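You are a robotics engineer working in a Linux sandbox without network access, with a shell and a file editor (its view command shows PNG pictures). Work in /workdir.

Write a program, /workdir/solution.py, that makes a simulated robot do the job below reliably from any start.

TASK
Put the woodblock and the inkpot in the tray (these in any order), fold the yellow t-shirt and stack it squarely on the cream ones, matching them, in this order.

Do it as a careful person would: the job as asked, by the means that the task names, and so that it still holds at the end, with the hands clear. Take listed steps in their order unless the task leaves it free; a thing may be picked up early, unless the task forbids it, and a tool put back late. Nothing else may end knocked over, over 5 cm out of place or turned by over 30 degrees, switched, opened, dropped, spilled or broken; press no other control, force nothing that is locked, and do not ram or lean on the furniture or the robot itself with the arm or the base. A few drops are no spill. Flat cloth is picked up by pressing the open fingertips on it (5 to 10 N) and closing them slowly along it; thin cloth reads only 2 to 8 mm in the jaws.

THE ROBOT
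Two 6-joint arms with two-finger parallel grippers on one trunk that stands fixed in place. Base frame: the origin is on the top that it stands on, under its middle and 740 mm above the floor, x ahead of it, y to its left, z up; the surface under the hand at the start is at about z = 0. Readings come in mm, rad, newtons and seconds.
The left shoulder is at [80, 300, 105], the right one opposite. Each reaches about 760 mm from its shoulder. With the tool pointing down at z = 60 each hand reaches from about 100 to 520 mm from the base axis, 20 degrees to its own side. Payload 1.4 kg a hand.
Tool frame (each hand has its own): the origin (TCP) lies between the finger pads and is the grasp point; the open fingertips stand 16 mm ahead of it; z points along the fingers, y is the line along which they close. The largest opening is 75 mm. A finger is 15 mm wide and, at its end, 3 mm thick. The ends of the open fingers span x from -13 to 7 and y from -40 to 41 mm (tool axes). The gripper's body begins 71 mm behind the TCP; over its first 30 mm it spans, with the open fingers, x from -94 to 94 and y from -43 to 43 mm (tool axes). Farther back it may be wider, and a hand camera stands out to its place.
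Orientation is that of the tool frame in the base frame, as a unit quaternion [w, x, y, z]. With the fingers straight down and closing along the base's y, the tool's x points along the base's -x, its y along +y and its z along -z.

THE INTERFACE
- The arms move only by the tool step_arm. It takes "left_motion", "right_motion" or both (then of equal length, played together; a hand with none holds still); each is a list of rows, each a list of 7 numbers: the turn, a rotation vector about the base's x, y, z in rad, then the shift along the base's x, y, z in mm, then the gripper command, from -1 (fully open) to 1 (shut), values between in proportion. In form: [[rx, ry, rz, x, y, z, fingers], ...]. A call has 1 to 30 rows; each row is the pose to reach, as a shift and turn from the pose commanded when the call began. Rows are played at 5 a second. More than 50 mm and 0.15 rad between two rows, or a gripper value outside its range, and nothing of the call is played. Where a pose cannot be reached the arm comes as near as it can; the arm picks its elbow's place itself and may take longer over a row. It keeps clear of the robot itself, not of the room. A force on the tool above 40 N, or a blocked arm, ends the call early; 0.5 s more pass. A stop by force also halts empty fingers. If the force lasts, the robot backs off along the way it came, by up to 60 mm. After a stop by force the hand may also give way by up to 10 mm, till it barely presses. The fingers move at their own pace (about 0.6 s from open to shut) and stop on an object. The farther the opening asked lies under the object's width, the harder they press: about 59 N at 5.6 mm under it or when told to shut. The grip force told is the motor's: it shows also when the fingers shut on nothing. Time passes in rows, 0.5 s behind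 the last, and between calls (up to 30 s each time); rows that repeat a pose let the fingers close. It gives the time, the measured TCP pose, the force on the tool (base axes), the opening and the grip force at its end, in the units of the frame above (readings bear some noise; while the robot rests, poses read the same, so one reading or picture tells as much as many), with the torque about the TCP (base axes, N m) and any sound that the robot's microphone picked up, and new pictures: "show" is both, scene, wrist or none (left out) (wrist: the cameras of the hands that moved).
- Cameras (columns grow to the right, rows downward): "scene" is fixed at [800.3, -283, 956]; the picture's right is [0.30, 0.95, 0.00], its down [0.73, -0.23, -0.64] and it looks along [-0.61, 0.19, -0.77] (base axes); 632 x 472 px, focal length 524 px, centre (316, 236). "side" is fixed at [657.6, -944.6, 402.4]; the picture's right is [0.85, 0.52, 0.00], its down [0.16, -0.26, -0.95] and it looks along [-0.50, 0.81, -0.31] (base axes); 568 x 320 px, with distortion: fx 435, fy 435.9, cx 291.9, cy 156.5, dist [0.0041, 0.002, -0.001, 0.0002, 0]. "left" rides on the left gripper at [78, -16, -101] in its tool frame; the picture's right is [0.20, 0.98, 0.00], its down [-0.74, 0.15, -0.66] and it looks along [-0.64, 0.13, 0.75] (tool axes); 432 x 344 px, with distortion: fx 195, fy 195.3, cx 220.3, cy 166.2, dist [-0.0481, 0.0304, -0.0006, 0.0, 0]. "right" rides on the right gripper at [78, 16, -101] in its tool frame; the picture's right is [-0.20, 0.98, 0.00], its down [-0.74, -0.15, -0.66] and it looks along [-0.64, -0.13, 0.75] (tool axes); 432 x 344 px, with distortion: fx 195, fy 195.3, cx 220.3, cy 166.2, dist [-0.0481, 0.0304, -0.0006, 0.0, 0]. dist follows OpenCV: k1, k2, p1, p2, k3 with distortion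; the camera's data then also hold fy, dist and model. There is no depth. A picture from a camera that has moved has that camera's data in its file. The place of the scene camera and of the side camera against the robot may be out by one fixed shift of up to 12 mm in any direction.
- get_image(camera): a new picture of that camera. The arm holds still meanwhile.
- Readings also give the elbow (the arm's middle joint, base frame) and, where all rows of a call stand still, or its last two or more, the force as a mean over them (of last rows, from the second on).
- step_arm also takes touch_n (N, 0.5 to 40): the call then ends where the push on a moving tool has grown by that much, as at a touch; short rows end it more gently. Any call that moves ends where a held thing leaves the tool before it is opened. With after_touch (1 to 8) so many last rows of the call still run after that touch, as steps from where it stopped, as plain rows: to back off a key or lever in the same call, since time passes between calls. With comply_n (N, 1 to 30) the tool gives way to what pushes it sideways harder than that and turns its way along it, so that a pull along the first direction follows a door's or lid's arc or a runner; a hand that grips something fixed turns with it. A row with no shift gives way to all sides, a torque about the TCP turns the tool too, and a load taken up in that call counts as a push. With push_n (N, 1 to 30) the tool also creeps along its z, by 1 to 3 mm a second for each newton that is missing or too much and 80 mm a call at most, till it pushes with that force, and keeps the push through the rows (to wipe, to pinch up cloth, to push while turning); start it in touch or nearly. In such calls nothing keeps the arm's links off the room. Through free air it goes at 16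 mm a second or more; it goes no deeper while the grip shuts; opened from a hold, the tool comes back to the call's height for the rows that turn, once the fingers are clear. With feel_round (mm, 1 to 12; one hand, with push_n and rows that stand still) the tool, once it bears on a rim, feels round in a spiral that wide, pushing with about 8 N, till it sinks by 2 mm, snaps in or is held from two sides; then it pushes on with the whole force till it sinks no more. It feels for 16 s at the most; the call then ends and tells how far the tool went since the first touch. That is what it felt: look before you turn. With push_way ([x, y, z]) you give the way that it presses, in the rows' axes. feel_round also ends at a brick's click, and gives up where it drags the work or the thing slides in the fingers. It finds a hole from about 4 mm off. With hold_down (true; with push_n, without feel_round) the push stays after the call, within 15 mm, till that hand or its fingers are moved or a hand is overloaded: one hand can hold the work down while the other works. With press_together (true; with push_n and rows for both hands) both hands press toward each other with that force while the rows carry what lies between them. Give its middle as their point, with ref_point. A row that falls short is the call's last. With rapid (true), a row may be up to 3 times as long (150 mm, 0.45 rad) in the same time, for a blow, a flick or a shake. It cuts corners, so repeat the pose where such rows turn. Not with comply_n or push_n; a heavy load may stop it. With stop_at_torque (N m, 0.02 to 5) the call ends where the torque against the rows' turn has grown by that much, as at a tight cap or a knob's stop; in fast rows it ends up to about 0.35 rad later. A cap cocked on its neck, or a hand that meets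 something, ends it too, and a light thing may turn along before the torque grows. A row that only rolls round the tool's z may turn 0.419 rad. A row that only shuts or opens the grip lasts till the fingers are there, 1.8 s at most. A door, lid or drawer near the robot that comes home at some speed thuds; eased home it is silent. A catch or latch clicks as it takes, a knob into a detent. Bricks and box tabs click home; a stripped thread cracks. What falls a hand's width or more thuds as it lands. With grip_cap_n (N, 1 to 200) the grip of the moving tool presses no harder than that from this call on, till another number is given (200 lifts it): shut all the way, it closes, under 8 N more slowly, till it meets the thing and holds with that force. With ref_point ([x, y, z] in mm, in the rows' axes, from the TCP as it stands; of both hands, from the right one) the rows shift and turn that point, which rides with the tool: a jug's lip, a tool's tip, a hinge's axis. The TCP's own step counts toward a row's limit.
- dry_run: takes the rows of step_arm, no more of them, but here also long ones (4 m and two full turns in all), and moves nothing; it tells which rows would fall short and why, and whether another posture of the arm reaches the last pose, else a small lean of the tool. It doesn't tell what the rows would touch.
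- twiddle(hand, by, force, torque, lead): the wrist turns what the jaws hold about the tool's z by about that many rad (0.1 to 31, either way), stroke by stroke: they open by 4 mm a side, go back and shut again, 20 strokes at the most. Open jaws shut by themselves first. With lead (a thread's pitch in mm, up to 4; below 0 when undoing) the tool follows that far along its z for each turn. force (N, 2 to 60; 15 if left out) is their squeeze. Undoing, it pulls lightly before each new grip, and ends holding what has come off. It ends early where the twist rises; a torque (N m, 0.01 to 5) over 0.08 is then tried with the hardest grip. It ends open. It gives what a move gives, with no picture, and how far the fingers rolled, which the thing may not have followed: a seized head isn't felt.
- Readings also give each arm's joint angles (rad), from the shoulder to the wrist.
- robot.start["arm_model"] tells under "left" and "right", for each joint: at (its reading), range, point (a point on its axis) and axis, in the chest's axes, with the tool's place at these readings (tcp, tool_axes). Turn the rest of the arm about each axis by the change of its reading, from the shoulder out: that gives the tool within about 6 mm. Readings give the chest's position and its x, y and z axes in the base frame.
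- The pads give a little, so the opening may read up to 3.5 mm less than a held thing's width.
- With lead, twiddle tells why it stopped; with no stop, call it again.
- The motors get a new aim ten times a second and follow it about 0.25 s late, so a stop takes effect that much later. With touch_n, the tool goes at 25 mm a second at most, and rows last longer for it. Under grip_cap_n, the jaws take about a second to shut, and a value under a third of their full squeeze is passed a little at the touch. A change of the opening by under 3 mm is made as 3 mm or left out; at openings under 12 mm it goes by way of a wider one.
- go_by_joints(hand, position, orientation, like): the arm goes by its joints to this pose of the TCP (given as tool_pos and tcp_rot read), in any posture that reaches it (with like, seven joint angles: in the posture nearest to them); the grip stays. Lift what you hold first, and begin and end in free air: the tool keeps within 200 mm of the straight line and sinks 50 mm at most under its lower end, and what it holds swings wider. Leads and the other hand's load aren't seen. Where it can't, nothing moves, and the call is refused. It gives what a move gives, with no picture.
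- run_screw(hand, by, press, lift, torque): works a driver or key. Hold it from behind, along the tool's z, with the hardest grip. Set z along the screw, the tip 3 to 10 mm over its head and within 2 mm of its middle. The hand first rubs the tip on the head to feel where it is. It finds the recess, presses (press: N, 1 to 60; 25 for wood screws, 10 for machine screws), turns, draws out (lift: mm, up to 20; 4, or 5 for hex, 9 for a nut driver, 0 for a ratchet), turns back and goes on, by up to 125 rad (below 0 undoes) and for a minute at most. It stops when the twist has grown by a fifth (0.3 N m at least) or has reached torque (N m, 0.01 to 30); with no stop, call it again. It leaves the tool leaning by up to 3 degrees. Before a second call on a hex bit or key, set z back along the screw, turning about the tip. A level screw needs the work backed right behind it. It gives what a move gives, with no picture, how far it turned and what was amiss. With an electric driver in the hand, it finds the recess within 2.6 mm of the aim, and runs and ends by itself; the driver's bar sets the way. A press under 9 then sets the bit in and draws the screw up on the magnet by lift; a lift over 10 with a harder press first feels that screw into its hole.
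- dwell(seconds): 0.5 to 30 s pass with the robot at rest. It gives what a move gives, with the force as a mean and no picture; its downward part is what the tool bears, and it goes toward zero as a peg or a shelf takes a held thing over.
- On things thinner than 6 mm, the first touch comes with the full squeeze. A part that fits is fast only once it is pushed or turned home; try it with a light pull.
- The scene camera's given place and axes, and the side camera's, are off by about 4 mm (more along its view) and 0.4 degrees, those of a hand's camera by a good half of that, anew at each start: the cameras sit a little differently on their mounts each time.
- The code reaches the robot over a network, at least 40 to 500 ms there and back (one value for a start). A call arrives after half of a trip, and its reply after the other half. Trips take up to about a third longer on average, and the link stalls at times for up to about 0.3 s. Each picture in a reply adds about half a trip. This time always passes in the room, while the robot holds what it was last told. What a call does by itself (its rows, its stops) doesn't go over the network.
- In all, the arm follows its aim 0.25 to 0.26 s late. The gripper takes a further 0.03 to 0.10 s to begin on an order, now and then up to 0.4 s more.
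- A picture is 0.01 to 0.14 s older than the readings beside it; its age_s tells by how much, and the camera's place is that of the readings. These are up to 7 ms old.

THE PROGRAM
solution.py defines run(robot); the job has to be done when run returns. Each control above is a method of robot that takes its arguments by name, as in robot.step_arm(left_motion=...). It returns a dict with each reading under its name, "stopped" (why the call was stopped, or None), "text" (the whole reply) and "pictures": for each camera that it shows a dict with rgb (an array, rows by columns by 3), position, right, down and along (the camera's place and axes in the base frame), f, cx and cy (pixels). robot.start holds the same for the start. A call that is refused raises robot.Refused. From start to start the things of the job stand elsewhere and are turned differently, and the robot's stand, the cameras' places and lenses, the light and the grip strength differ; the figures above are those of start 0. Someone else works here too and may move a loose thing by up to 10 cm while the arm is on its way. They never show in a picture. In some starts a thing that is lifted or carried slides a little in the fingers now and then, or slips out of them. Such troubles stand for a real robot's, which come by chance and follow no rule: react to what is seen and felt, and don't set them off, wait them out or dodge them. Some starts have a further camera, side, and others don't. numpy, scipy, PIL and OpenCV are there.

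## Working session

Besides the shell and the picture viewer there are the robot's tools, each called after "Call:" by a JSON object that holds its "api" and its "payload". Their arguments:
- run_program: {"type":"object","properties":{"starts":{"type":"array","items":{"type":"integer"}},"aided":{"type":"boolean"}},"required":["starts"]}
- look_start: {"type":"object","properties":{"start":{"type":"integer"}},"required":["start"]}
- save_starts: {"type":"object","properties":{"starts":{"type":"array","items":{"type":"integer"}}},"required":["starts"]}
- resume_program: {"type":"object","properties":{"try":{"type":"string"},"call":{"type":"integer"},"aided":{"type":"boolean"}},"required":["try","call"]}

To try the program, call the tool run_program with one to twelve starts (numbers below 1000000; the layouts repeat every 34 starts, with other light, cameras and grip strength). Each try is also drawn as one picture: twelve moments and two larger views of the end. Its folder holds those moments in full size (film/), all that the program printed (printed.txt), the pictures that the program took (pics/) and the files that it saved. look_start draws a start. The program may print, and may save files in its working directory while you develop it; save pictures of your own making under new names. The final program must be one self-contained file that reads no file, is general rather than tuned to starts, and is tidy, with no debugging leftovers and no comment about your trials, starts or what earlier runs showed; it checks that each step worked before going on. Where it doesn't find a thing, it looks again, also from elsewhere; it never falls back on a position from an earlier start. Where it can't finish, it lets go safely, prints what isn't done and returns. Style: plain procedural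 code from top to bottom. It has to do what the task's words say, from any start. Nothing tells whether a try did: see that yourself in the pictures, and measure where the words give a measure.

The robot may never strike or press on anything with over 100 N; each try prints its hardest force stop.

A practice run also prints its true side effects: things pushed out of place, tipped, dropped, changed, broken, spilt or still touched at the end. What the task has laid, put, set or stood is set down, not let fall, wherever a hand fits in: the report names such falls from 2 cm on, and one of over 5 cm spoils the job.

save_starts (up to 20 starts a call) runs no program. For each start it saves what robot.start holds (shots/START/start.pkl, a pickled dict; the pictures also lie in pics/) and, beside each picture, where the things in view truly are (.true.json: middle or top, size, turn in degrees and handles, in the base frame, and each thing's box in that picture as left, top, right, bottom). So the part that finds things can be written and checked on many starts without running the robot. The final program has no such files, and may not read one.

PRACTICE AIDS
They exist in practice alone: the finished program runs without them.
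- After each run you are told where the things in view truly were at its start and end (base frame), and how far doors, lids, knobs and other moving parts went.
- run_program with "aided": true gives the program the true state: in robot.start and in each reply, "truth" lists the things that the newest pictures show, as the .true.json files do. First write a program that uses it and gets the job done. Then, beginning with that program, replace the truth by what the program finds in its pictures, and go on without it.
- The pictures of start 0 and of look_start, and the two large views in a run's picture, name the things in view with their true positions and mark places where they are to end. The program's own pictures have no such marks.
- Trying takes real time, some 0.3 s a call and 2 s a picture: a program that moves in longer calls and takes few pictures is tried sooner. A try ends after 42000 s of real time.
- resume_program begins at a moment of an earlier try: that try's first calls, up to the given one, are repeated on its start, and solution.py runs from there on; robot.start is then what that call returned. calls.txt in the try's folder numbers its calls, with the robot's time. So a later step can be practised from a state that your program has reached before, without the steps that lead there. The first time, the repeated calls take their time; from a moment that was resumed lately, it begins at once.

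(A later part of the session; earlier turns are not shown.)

```bash
cd /workdir; cat src/c_hands.py src/d_things.py
```

```text
# ---------------------------------------------------------------- moves of the hands

TRAVEL, HOVER = 140.0, 36.0


def here(hand):
    return np.array([*tip_of(hand), attitude_of(hand)[0]])


def holds(hand):
    return now["opening"][hand] == 0 and now[hand + "_grip_width"] > 0.5


def swing(hand, goal, yaw, opening):
    """Waypoints up to the height of travel and round the arm's base to goal."""
    start = here(hand)
    start[2] = max(start[2], TRAVEL)
    polar = [(np.linalg.norm(point[:2] - BASE[hand][:2]), radial(hand, point), point[2], roll - radial(hand, point))
             for point, roll in ((start, start[3]), (np.asarray(goal), yaw))]
    return [start] + [(*(BASE[hand][:2] + r * unit(heading)), z, heading + roll, opening)
                      for r, heading, z, roll in np.linspace(*polar, 4)[1:]]


def hidden(balls, points):
    """Which of the points an arm hides from the scene camera."""
    rays = points - now["scene"]["position"]
    rays /= np.linalg.norm(rays, axis=1, keepdims=True)
    centres = balls - now["scene"]["position"]
    return ((centres ** 2).sum(1) - (rays @ centres.T) ** 2 < (RADII + 15) ** 2).any(1)


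def parking(hand, points):
    """Waypoints to the nearest place where an arm hides least of these points."""
    options = []
    for heading in range(-105, 61, 15) if hand == "right" else range(-30, 61, 15):
        for reach in (220, 380) if heading <= 30 else (220,):
            tip = np.array([*(BASE[hand][:2] + reach * unit(heading)), 170])
            strain, balls = arm_shape(hand, tip, attitude(heading, 10, 0))
            cost = hidden(balls, points).mean() + np.linalg.norm(tip - tip_of(hand)) / 8000
            options.append((cost + strain / 10 + (abs(tip[1]) < 140), heading, *tip))
    _, heading, *tip = min(options)
    return swing(hand, tip, heading, now["opening"][hand])


def clear_view(frame, length, width, z):
    """The scene camera's picture of a rectangle, taken with the arms out of the way; of two if one will not do."""
    points = at_height([placed(frame, a * length, b * width) for a in np.linspace(-0.5, 0.5, 9)
                        for b in np.linspace(-0.5, 0.5, 9)], z)
    views = []
    while len(views) < 2 and len(points) > 4:
        move({hand: parking(hand, points) for hand in HANDS}, 600, show="scene")
        views.append(look("scene"))
        points = points[hidden(balls_of("left"), points) | hidden(balls_of("right"), points)]
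    first, last = views[0], views[-1]
    return first | {key: np.where(first["free"], first[key], last[key]) for key in ("warm", "golden", "bright", "free")}


def let_go(hands, opening=40):
    """Opens the fingers where they are and draws them back and up."""
    play({hand: [(tip_of(hand) - back * tool_axes(hand)[:, 2] + [0, 0, rise], tool_axes(hand), opening)
                 for back, rise in ((0, 0), (0, 0), (12, 3), (25, 20))] for hand in hands}, show="wrist")


def giving_way(ways):
    """The ways, and one for the other hand: if it holds cloth, it stays and may tilt; else it steps aside if near."""
    for hand, outward in zip(HANDS, (1, -1)):
        if hand not in ways and holds(hand):
            return ways | {hand: [tip_of(hand)]}
        if hand not in ways:
            edge = max(outward * point[1] for point in ways[OTHER[hand]]) + 260
            if outward * tip_of(hand)[1] < edge:
                return ways | {hand: swing(hand, (290, outward * max(edge + 30, 300), 170), 0, now["opening"][hand])}
    return ways


def hover(points, yaws, z, openings):
    """Brings open hands just over their points, each with the easiest of its yaws; returns their leans."""
    _, yaws, leans = best_grips({hand: grip_options(hand, (*points[hand], z), yaws[hand]) for hand in points})
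    ways = {hand: swing(hand, (*point, 110 + z / 2), yaws[hand], openings[hand]) + [(*point, z + HOVER)]
            for hand, point in points.items()}
    move(giving_way(ways), 500, leans, wait=1, show="wrist")
    return leans


def pinch(points, z, leans, widths, force, nudges):
    """Presses the open fingertips on the cloth and shuts them.

    A hand that holds less or more than widths tries again, shifted by the first or the second of its nudges.
    """
    openings = dict(now["opening"])
    for tries_left in (2, 1, 0):
        # A leaning hand slides forward as it presses.
        aims = {hand: [(*(point - leans[hand] / 4 * unit(here(hand)[3])), z + 7)] for hand, point in points.items()}
        move(giving_way(aims), 100, {hand: leans[hand] for hand in points}, show="wrist")
        play({hand: [(tip_of(hand), tool_axes(hand), share * openings[hand]) for share in (1, 1, 1, 0.6, 0.25, 0)]
              for hand in points}, push_n=force, push_way=[0, 0, -1], show="wrist")
        held = {hand: now[hand + "_grip_width"] for hand in points}
        now.setdefault("notes", []).append(("held", held))
        points = {hand: point + nudges[hand][int(held[hand] > widths[1])] for hand, point in points.items()
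                  if held[hand] < 1.5 or tries_left and not widths[0] <= held[hand] <= widths[1]}
        if not points:
            return
        let_go(points, max(openings[hand] for hand in points))
        force = 10
    raise Trouble("the fingers do not get hold of the shirt")


def carry(ways, speed, **options):
    """Moves hands that hold the shirt, and makes sure that they still do."""
    move(ways, speed, **options)
    if not all(holds(hand) or now["opening"][hand] > 0 for hand in ways):
        raise Trouble("the shirt has slipped out of the fingers")


def together(frame, places, yaws, path):
    """Waypoints for hands at their places in a frame, as that is taken through (along, across, height)."""
    return {hand: [(*placed(frame, along + a, across + b), z, yaws[hand]) for a, b, z in path]
            for hand, (along, across) in places.items()}


# ---------------------------------------------------------------- the things that go in the tray

GRIP_HEIGHT = {"inkpot": 13.0, "woodblock": 5.0}
SLOT = {"inkpot": -40.0, "woodblock": 40.0}


def locate(name, frame, length, width, misses=()):
    """Finds a thing in or near a rectangle: with the scene camera, else with the left hand's from several places."""
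    found = find(name, clear_view(frame, length, width, 20), misses=misses)
    for y in frame[1] + np.array([0, -150, 150]):
        if found is None:
            spot = (330, np.clip(y, -50, 600), 230)
            move({"left": swing("left", spot, radial("left", spot), 75)}, 500, wait=1, show="wrist")
            found = find(name, look("left"), tip_of("left"), 330, misses=misses)
    if found is None:
        raise Trouble(f"the {name} is nowhere to be seen")
    return found


def grip_for(name, frame):
    """The easiest yaw and lean for the left hand to take a thing with; a block rather by its narrow way."""
    if name == "inkpot":
        yaws = yaws_for("left", frame, radial("left", frame) + 90, 40)
    else:
        yaws = yaws_for("left", frame, frame[2] + 90, 0) + [(yaw, 0.6) for yaw, _ in yaws_for("left", frame, frame[2], 0)]
    return grip_options("left", (*frame[:2], GRIP_HEIGHT[name]), yaws)[0][1:3]


def pick_up(name, frame):
    """Closes in on a thing under the left hand's camera and grips it. Tells whether it holds it."""
    yaw, lean = grip_for(name, frame)
    way, height = swing("left", (*frame[:2], TRAVEL), yaw, 75), 62.0
    aside = {"right": swing("right", (280, -330, 170), 0, 75)} if tip_of("right")[1] > -280 else {}
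    for _ in range(6):
        move(aside | {"left": way + [(*frame[:2], height, yaw)]}, 500, {"left": lean}, wait=1, show="wrist")
        aside = {}
        seen = find(name, look("left"), tip_of("left"), 130)
        if seen is None:
            return False
        askew = 0 if name == "inkpot" else wrap(2 * (seen[2] - frame[2])) / 2
        steady = np.linalg.norm(seen[:2] - frame[:2]) < (35 if height > 30 else 10) and abs(askew) < 12
        if steady and height < 30:
            play({"left": [(tip_of("left"), tool_axes("left"), 0)] * 2}, grip_cap_n=40)
            return 28 < now["left_grip_width"] < 54
        frame = seen
        if steady:
            yaw += askew
            way, height = [(*frame[:2], 55, yaw)], GRIP_HEIGHT[name]
        else:
            yaw, lean = grip_for(name, frame)
            way, height = [(*tip_of("left")[:2], 75), (*frame[:2], 75, yaw)], 62.0
    return False


def set_down(name, tray, pile):
    """Carries what the left hand holds low over the table into the tray. Returns the tray as that hand sees it."""
    start, held_lean = tip_of("left"), attitude_of("left")[1]
    corner = placed(tray, 15, max(140, in_frame(tray, placed(pile, -PILE_LENGTH / 2, PILE_WIDTH / 2))[1] + 56))
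    low = start[2] + 25
    way = [(*start[:2], low - 12), (*start[:2], low), (*(corner + 0.25 * (start[:2] - corner)), low)]
    for _ in range(3):
        slot = placed(tray, 0, SLOT[name])
        options = grip_options("left", (*slot, start[2] + 30), yaws_for("left", slot, tray[2] + 90, 10))
        _, yaw, lean, _ = min(options, key=lambda option: option[0] + ((option[2] - held_lean) / 25) ** 2)
        high = start[2] + 50 + 24 * abs(np.sin(np.radians(lean - held_lean)))
        way += [(*corner, high, yaw)] if way else []
        move({"left": way + [(*slot, high, yaw)]}, 160, {"left": lean}, wait=1, show="wrist")
        if now["left_grip_width"] < 20:
            return None
        seen = find("tray", look("left"), tip_of("left"), 160)
        if seen is None:
            break
        steady, tray, way = np.linalg.norm(seen[:2] - tray[:2]) < 35, seen, []
        if steady:
            slot = placed(tray, 0, SLOT[name])
            move({"left": [(*slot, high), (*slot, high - 50 + TRAY_FLOOR)]}, 80, {"left": lean}, wait=1, show="wrist")
            let_go(["left"], now["left_grip_width"] + 13)
            return tray
    move({"left": [(*corner, high), (*start[:2], low), start]}, 160, {"left": held_lean}, wait=1)
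    return None


def stow(name, tray, pile):
    """Puts a thing in the tray. Returns the tray's frame as the left hand sees it."""
    misses = []
    beside = np.array([*placed(pile, 0, 230), pile[2]])
    frame = find(name, now["overview"])
    for _ in range(6):
        if frame is None:
            frame = locate(name, beside, 340, 260, misses)
        seen = set_down(name, tray, pile) if pick_up(name, frame) else None
        if seen is None and now["opening"]["left"] > 0:
            misses.append(frame)
        if seen is None:
            let_go(["left"], 75)
            tray = locate("tray", tray, 140, 240)
        elif find(name, look("left"), placed(seen, 0, SLOT[name]), 35, TRAY_FLOOR) is not None:
            return seen
        frame = None
    raise Trouble(f"the {name} could not be put in the tray")
```

```bash
cd /workdir; cat src/e_shirt.py src/f_run.py; cat dev/var.py dev/spy.py dev/build.sh
```

```text
# ---------------------------------------------------------------- the shirt

SHOULDER, FOLD_LINE = 115.0, 95.0
HEM, LENGTH = 37.0, 222.0
SHIFT, SPEED, JAWS = 45.0, 200, 60.0
END, FAR, TOUCH = 70, 125, 20


def see_shirt(frame, length, width, z):
    """A map of the shirt, which is expected within this rectangle."""
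    now["overview"] = clear_view(frame, length, width, z)
    shirt = shirt_map(now["overview"], z)
    if not (shirt > 0).any():
        raise Trouble("the shirt is nowhere to be seen")
    return shirt


def drag_out(pile):
    """Drags the heap by its sleeve toward the left arm, which draws the shoulders out. Returns where the collar goes."""
    heap = GRID[shirt_map(now["overview"], 20) > 0]
    middle = heap.mean(0) if len(heap) > 1000 else (260, pile[1] - 560)
    cuff = end_of(see_shirt((*middle, 0), 300, 340, 3), 108, 32)
    yaw = min(40, radial("right", cuff) + 105)
    leans = hover({"right": cuff}, {"right": [(yaw, 0)]}, 0, {"right": 34})
    closer = end_of(shirt_map(look("right"), 3), 108, 32, cuff)
    cuff = cuff if closer is None else closer
    pinch({"right": cuff}, 0, leans, (1.5, 9), 8, {"right": [-8 * unit(108)] * 2})
    # A heap near the robot is drawn outward too, so that the right hand finds room at its shoulder.
    outward = max(270 - cuff[0], 0)
    goal = np.array([320 + outward / 4, max(min(placed(pile, -63, -155)[1], max(cuff[1] + 310, -60)), -80)])
    on_pile = in_frame(pile, goal)[1] > -150
    first = cuff + 60 * unit(95 if cuff[0] > 230 or cuff[1] > -300 else 50)
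    second = (335 + 0.7 * outward, max(first[1] + 30, goal[1] - 150))
    end = (*goal, 16 + PILE_TOP * on_pile)
    leans = best_grips({"right": grip_options("right", end, [(yaw, 0)])})[2]
    carry({"right": [(*cuff, 134), (*first, 134), (*second, 134), (*(goal + [outward / 5, -40]), 128), end],
           "left": [here("left"), here("left"), (290, max(goal[1] + 280, 220), 170, 0)]}, 250, leans=leans)
    let_go(["right"])
    return np.array([*(goal - [120, 200]), -12])


def shoulder_point(shirt, collar, across):
    """A point just inside the shirt's upper edge, so far from its middle, and the heading from the edge inward."""
    inward = collar[2] - np.sign(across) * 25
    point = placed(collar, np.interp(abs(across), EDGE_ACROSS, EDGE_BELOW), across) + 7 * unit(inward)
    return inside_edge(shirt, point, inward, 7), inward


def side_places(length, side):
    """Where the hands pinch the halved shirt, from its collar: on the line of the first side fold."""
    return {"left": (length - 27, side * FOLD_LINE), "right": (74, side * FOLD_LINE)}


def plan_halving(pile):
    """Where the halved shirt's collar is to lie and how high, and on which side it is then easiest to pinch."""
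    places = [(*placed(pile, -LENGTH / 2, -side * shift), pile[2], PILE_TOP, side, (SHIFT - shift) / 50)
              for side in (-1, 1) for shift in (SHIFT, SHIFT - 20)]
    places += [(*placed((360, min(pile[1] - 290, -20), -12), -LENGTH / 2, 0), -12, 0.0, 1, 1)]
    options = []
    for *frame, z, side, cost in places:
        for hand, place in side_places(LENGTH, side).items():
            point = placed(frame, *place)
            easiest = grip_options(hand, (*point, z), yaws_for(hand, point, frame[2] + 90, 15))[0]
            cost += easiest[0] + (max(easiest[2] - 15, 0) / 15) ** 2
        options.append((cost, side, z, *frame))
    _, side, z, *frame = min(options)
    now.setdefault("notes", []).append(("plan", np.round(options, 1)[:, :3].tolist()))
    return np.array(frame), z, side


def take_shoulders(shirt, collar, target, z):
    """Pinches both shoulders, with yaws that also serve for laying the collar down at target."""
    spots = {hand: shoulder_point(shirt, collar, across) for hand, across in zip(HANDS, (SHOULDER, -SHOULDER))}
    yaws, nudges = {}, {}
    for hand, (point, inward) in spots.items():
        end = (*placed(target, *in_frame(collar, point)), z)
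        yaws[hand] = [(yaw, cost + grip_options(hand, end, [(yaw + target[2] - collar[2], 0)])[0][0])
                      for yaw, cost in yaws_for(hand, point, inward, 25)]
        nudges[hand] = (6 * unit(inward), 12 * unit(heading_of(collar[:2] - point)) - 4 * unit(inward))
    leans = hover({hand: spots[hand][0] for hand in HANDS}, yaws, 0, dict.fromkeys(HANDS, 30))
    pinch({hand: inside_edge(shirt_map(look(hand), 4), *spots[hand], 7) for hand in HANDS}, 0, leans, (1.8, 3.6), 8, nudges)


def fold_in_half(target, z):
    """Hangs the shirt from its shoulders and lays it down at target, its lower half under its chest."""
    line = tip_of("left") - tip_of("right")
    half = np.linalg.norm(line[:2]) / 2 + 4
    below = np.interp(half - 4, EDGE_ACROSS, EDGE_BELOW) + 5
    top = z + 48 - below
    yaws = {hand: here(hand)[3] + target[2] + 90 - heading_of(line) for hand in HANDS}
    places = {"left": (0, half), "right": (0, -half)}
    hang = together(target, places, yaws, [(HEM + 5, 0, top + 405)])
    rise = {hand: [(*tip_of(hand)[:2], 90), (370, tip_of(hand)[1], 400), (370, hang[hand][0][1], top + 420)]
            for hand in HANDS}
    carry({hand: rise[hand] + hang[hand] for hand in HANDS}, 300, wait=3, show="scene")
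    carry(together(target, places, yaws, [(HEM + 20, 0, top + 362), (LENGTH + 40, 0, top + 172)]), SPEED, wait=1, show="scene")
    back = together(target, places, yaws, [(LENGTH + 30, 0, top + 166), (below + 18, 0, z + 28)])
    leans = best_grips({hand: grip_options(hand, back[hand][-1][:3], [(yaws[hand], 0)]) for hand in HANDS})[2]
    carry(back, SPEED, leans=leans)
    carry(together(target, places, yaws, [(below, 0, z + 8)]), 100, leans=leans, show="wrist")
    line = (*(tip_of("left") + tip_of("right"))[:2] / 2, heading_of(tip_of("left") - tip_of("right")) - 90)
    let_go(HANDS)
    return np.array([*placed(line, -below, 0), line[2]])


def take_side(place, z, side):
    """Pinches the halved shirt through all its layers on the line of one side fold. Returns its collar and length."""
    shirt = see_shirt((*placed(place, LENGTH / 2, 0), place[2]), 280, 360, z + 10)
    misfit, collar = find_collar(shirt, place, np.array([25, 20, 10]))
    now.setdefault("notes", []).append(("collar3", misfit, collar, place))
    collar = place + (collar - place) * [0.7, 0.5, 0.25] * (misfit < 3.5)
    lengths = [300 - edge_along(shirt, placed(collar, 300, side * across), collar[2] + 180, 160) for across in (0, 60, 90)]
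    length = np.nanmedian(lengths + [LENGTH])
    now.setdefault("notes", []).append(("lengths", lengths))
    for hand, inward, inset, least in (("left", collar[2] + 180, 27, 3.0), ("right", collar[2], 47, 3.8)):
        point = placed(collar, *side_places(length, side)[hand])
        leans = hover({hand: point}, {hand: yaws_for(hand, point, collar[2] + 90, 15)}, z, {hand: JAWS})
        closer = inside_edge(shirt_map(look(hand), z + 10), point, inward, inset)
        now.setdefault("notes", []).append(("aim", hand, point, closer))
        pinch({hand: point + 0.7 * (closer - point)}, z, leans, (least, 12), 10, {hand: [12 * unit(inward)] * 2})
    return collar, length


def fold_sides(collar, length, z, side, pile):
    """Hangs the halved shirt from the line of one side fold and lays it on the pile, both sides under its middle."""
    yaws = {hand: here(hand)[3] + pile[2] - collar[2] for hand in HANDS}
    held = {hand: in_frame(collar, tip_of(hand)) for hand in HANDS}
    places = {hand: (held[hand][0] - length / 2 + taut, 0) for hand, taut in zip(HANDS, (5, -5))}
    path = [(0, side * across, PILE_TOP + height)
            for across, height in ((TOUCH + 15, 345), (TOUCH, 295), (-FAR, 162), (5 - FAR, 154), (END - 10, 28), (END, 12))]
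    ways = together(pile, places, yaws, path)
    rise = together(collar, held, yaws, [(0, -20 * side, z + 100), (0, -50 * side, z + 300)])
    # The hand whose fingers would point away from the shirt's middle ends upright; the other one makes room.
    upright = "left" if side < 0 else "right"
    cost, _, leans = best_grips({upright: grip_options(upright, ways[upright][-1][:3], [(yaws[upright], 0)])})
    leans = leans if cost < 1.5 else {}
    carry({hand: rise[hand] + ways[hand][:1] for hand in HANDS}, 250, wait=5, show="scene")
    carry({hand: ways[hand][1:3] for hand in HANDS}, SPEED, wait=1, show="scene")
    carry({hand: ways[hand][3:5] for hand in HANDS}, SPEED, leans=leans)
    carry({hand: ways[hand][5:] for hand in HANDS}, 100, leans=leans, show="wrist")
    let_go(HANDS, 35)


def fold_shirt(pile):
    place = drag_out(pile)
    shirt = see_shirt(place + [70, 0, 0], 240, 480, 4)
    misfit, collar = find_collar(shirt, place, np.array([60, 60, 35]))
    now.setdefault("notes", []).append(("collar1", misfit, collar, place, find("pile", now["overview"], pile, 120)))
    if misfit > 6:
        raise Trouble("the collar is not to be seen")
    target, z, side = plan_halving(pile)
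    now.setdefault("notes", []).append(("target", target, z, side))
    take_shoulders(shirt, collar, target, z)
    collar, length = take_side(fold_in_half(target, z), z, side)
    fold_sides(collar, length, z, side, pile)
    now["pile"] = pile
    see_shirt(pile, 330, 300, PILE_TOP + 20)


# ---------------------------------------------------------------- the job

def survey(y):
    """Looks over the board, which is expected at y. Returns the frames of the tray and the pile."""
    now["overview"] = clear_view((330, y + 60, 0), 380, 420, 30)
    tray = find("tray", now["overview"])
    tray = locate("tray", (200, y, 0), 200, 300) if tray is None else tray
    pile = find("pile", now["overview"], placed(tray, 190, 0), 150)
    return tray, locate("pile", (*placed(tray, 190, 0), 0), 300, 300) if pile is None else pile


def sight_pile(pile):
    """Looks at the pile from just above with each hand, which shows how far the scene camera is out for the hands."""
    errors = []
    for hand, along in (("left", -20), ("right", -70)):
        point = placed(pile, along, 0)
        yaws = yaws_for(hand, point, pile[2] + 90, 15)
        if grip_options(hand, (*point, PILE_TOP + HOVER), yaws)[0][0] < 1.5:
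            hover({hand: point}, {hand: yaws}, PILE_TOP, {hand: 75})
            seen = find("pile", look(hand), pile, 60)
            now.setdefault("notes", []).append(("sight", hand, seen, pile))
            errors += [seen[:2] - pile[:2]] if seen is not None and np.linalg.norm(seen[:2] - pile[:2]) < 45 else []
    now["scene shift"] = np.append(np.sum(errors or [[0, 0]], 0) / (len(errors) + 0.4), 0)
    return pile + now["scene shift"]


def run(robot):
    now.update(robot.start, robot=robot, scene=robot.start["pictures"]["scene"], opening=dict.fromkeys(HANDS, 75.0))
    now["table"] = {name: table_hues(robot.start["pictures"][name]) for name in ("scene", *HANDS)}
    now["scene shift"] = np.zeros(3)
    left_to_do = ["put the inkpot in the tray", "put the woodblock in the tray", "fold and stack the shirt"]
    try:
        glimpse = find("tray", look("scene"))
        tray, pile = survey(60 if glimpse is None else glimpse[1])
        for name in SLOT:
            tray = stow(name, tray, pile)
            left_to_do.pop(0)
        play({"left": [(tip_of("left") + [0, 0, 10], tool_axes("left"), 60)]}, grip_cap_n=200)
        fold_shirt(sight_pile(survey(tray[1])[1]))
        left_to_do.pop(0)
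    except (Trouble, robot.Refused) as trouble:
        print(f"Stopped: {trouble}. Not done: {'; '.join(left_to_do)}.")
PILES={0:(359,42),3:(430,-12),9:(339,78),6:(362,-27),13:(382,62),19:(410,190),22:(389,-15),26:(387,58),24:(404,100),5:(415,97),11:(409,147),17:(353,-2)}
def truepile(): b=TRUTH['cream1'];return np.array([*b['centre'][:2],b['yaw']%180-90])
def before(spy):
    c=[TRUTH[n]['centre'] for n in('cream1',) if n in TRUTH] or [(0,0)];me=min(PILES,key=lambda k:np.hypot(*np.subtract(PILES[k],c[0][:2])));k=list(PILES).index(me)
    V=dict(SHOULDER=[110,120][k%2],TOUCH=[30,15,0][k%3],FAR=[118,126,134][k%3],JAWS=[60,50][k//2%2],END=[70,74][k//2%2]);globals().update(V);VAR.update(V,k=k);say('me',me,*V.values())
def report(t):
    y=TRUTH['yellow t-shirt'];c=in_frame(truepile(),y['corners']);say(t,c.min(0).round(),c.max(0).round(),in_frame(truepile(),y['neck']).round(),y['top_z'])
def after():
    if 'pile' not in now: return
    pile=now['pile'];side_look();report('end')
    move({'right':swing('right',(300,-330,170),0,50)},600)
    for a,b in((40,-40),(-70,40)):
        p=placed(pile,a,b);move({'left':swing('left',(*p,170),0,75)},500,show='wrist')
    if VAR['k']%4<2: return
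    for a,b in((-50,70),(20,70),(85,70),(85,0),(85,-70),(20,-70),(-50,-70)):
        p=placed(pile,a,b);c,y,l=best_grips({'left':grip_options('left',(*p,58),[(radial('left',p),0)])})
        if c<3: move({'left':[(*tip_of('left')[:2],115),(*p,115,y['left'],30),(*p,56)]},300,l,wait=1)
    let_go(['left']);see_shirt(pile,330,300,68);side_look();report('patted')


# ---------------------------------------------------------------- practice logger
import pickle,time,os,sys
LOG=[];TRUTH={};TAG=['start'];VAR={}
class Spy:
    def __init__(s,robot): s.r=robot;s.Refused=robot.Refused;s.start=s.keep(robot.start,None)
    def keep(s,r,args):
        for x in r.get('truth') or []:
            n=x['name']
            if n=='tray' and 'top' in x: n='traytop'
            if n.startswith('folded'): n='cream%d'%(x['centre'][2]>30)
            TRUTH[n]=x
        q={k:v for k,v in r.items() if k!='pictures'};q['cams']={c:{k:v for k,v in p.items() if k!='rgb'} for c,p in (r.get('pictures') or {}).items()}
        if LOG: LOG[-1]['notes']=now.pop('notes',[])+now.pop('fits',[])
        LOG.append(dict(tag=TAG[0],args=args,r=q,wall=time.time(),strain=now.pop('strain',None),opening=dict(now.get('opening',{})),state={k:now[k] for k in('scene shift',) if k in now}))
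        with open('log.pkl','wb') as f: pickle.dump(LOG,f)
        if r.get('stopped') or 'out of reach' in r.get('text',''): print('STOP',TAG[0],r.get('stopped'),[l[:120] for l in r['text'].split('\n') if 'out of reach' in l])
        r={k:v for k,v in r.items() if k!='truth'};r.setdefault('pictures',{});return r
    def name(s):
        f=sys._getframe(2);ns=[]
        while f and f.f_code.co_name!='run': ns.append(f.f_code.co_name);f=f.f_back
        ns=[n for n in ns[::-1] if n not in('move','play','fold_shirt','main','side_look')];TAG[0]='.'.join(ns[:1]+ns[1:][-1:])
    def step_arm(s,**k):
        s.name();r=s.keep(s.r.step_arm(**k),k)
        if k.get('show')=='scene' and not any(now['opening'].values()) and 'side' in s.start['pictures'] and VAR.get('side',1): s.keep(s.r.get_image(camera='side'),{})
        return r
    def get_image(s,**k): s.name();return s.keep(s.r.get_image(**k),k)
def note(*a): now.setdefault('notes',[]).append(a)
def say(*a): note(*a);print(*[np.round(x,1) if isinstance(x,(float,np.ndarray,np.floating)) else x for x in a])
def side_look():
    if 'side' in now['robot'].start['pictures']: now['robot'].get_image(camera='side')
main=run
def run(robot):
    spy=Spy(robot)
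    try:
        if 'before' in globals(): before(spy)
        main(spy)
        if 'after' in globals(): after()
    except Exception as e:
        import traceback;print('TROUBLE',repr(e)[:200],[t.lineno for t in traceback.extract_tb(e.__traceback__)])
    LOG[-1]['notes']=now.pop('notes',[])+now.pop('fits',[])
    with open('log.pkl','wb') as f: pickle.dump(LOG,f)
#!/bin/bash
# build.sh [extra parts]: solution.py = src + extras
cd /workdir; cat src/[a-f]_*.py "$@" > solution.py; wc -l solution.py
```

```bash
cd /workdir; ls; ls runs* tries* 2>/dev/null | head -30
```

```text
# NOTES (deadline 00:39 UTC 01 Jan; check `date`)
## Simulator cost
- run_program: 12 starts run in PARALLEL, ~50 real s per sim s (30 alone); cloth at rest ~6. push_n pinches are very slow (4-13 sim s). Reply is ~1000 tokens/start + prints -> print little, log to log.pkl.
- A row out of reach ends the call with stopped=None (text has 'out of reach'); own IK in dev/kin.py matches readings.
- "arm would meet the robot's body" when right TCP is within ~150 mm of its base (60,-300).
## Layouts (34, shots/N has start.pkl + truth; truths.txt)
- heap has the same shape in all layouts (shift + yaw 142..177 of centre->neck). Heap frame u->neck: sleeve C corner (78,-98), other C corner (118,-27), sleeve D corner (-94,79); truth own C (72,-84), D (-72,61).
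- table front edge x=480..580, right edge y=-770..-420; board right edge y=-162..+255 (mostly ~-110), pile y=-27..376, collar of the pile toward the robot. Arm plate x<100,y -400..-200.
- left arm pinch reach r<=640 from (60,300) (tilt<=35-40, camera low), tool-down reach 468.
## Shirt: two-layer tube, body ~325 wide x ~440, sleeves droop, span ~500, fern on front. Target 189x229.
- run 004: right drags C to the left arm, left pinches C, right pinches D, lift+stretch (span 450-490), drag toward robot -> nearly flat, FRONT UP, collar (100 mm) flopped under, sleeve C often twisted. Hanging, front faces +x.
## Files: dev/kin.py (ik/fk), dev/lib1.py (motion lib), dev/util.py (proj, topview, log, pics), dev/mont.py, dev/fake.py
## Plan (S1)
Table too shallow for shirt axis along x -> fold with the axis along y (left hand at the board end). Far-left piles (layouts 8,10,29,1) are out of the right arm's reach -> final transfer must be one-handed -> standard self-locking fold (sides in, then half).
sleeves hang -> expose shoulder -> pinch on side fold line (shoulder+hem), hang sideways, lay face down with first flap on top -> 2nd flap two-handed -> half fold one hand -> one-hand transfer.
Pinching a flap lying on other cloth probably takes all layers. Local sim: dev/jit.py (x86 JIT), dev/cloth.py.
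## Context 2: use 23:42 UTC 31 Dec as the hard deadline.
P8 (primary): A drag C, B sleeve hang+lay, mid-pinch half fold (2 hands, lay away from robot, chest up), pinch on side fold line (collar end + fold end), Z-lay on the pile.
dev
pics
runs
shots
solution.py
src
start0
truths.txt
runs:
003_start8
004_start0
004_start1
004_start10
004_start15
004_start17
004_start19
004_start22
004_start24
004_start28
004_start29
004_start6
004_start8
005_start0
005_start1
005_start11
005_start13
005_start15
005_start17
005_start19
005_start22
005_start28
005_start3
005_start6
005_start8
006_start1
006_start13
006_start15
006_start17
```

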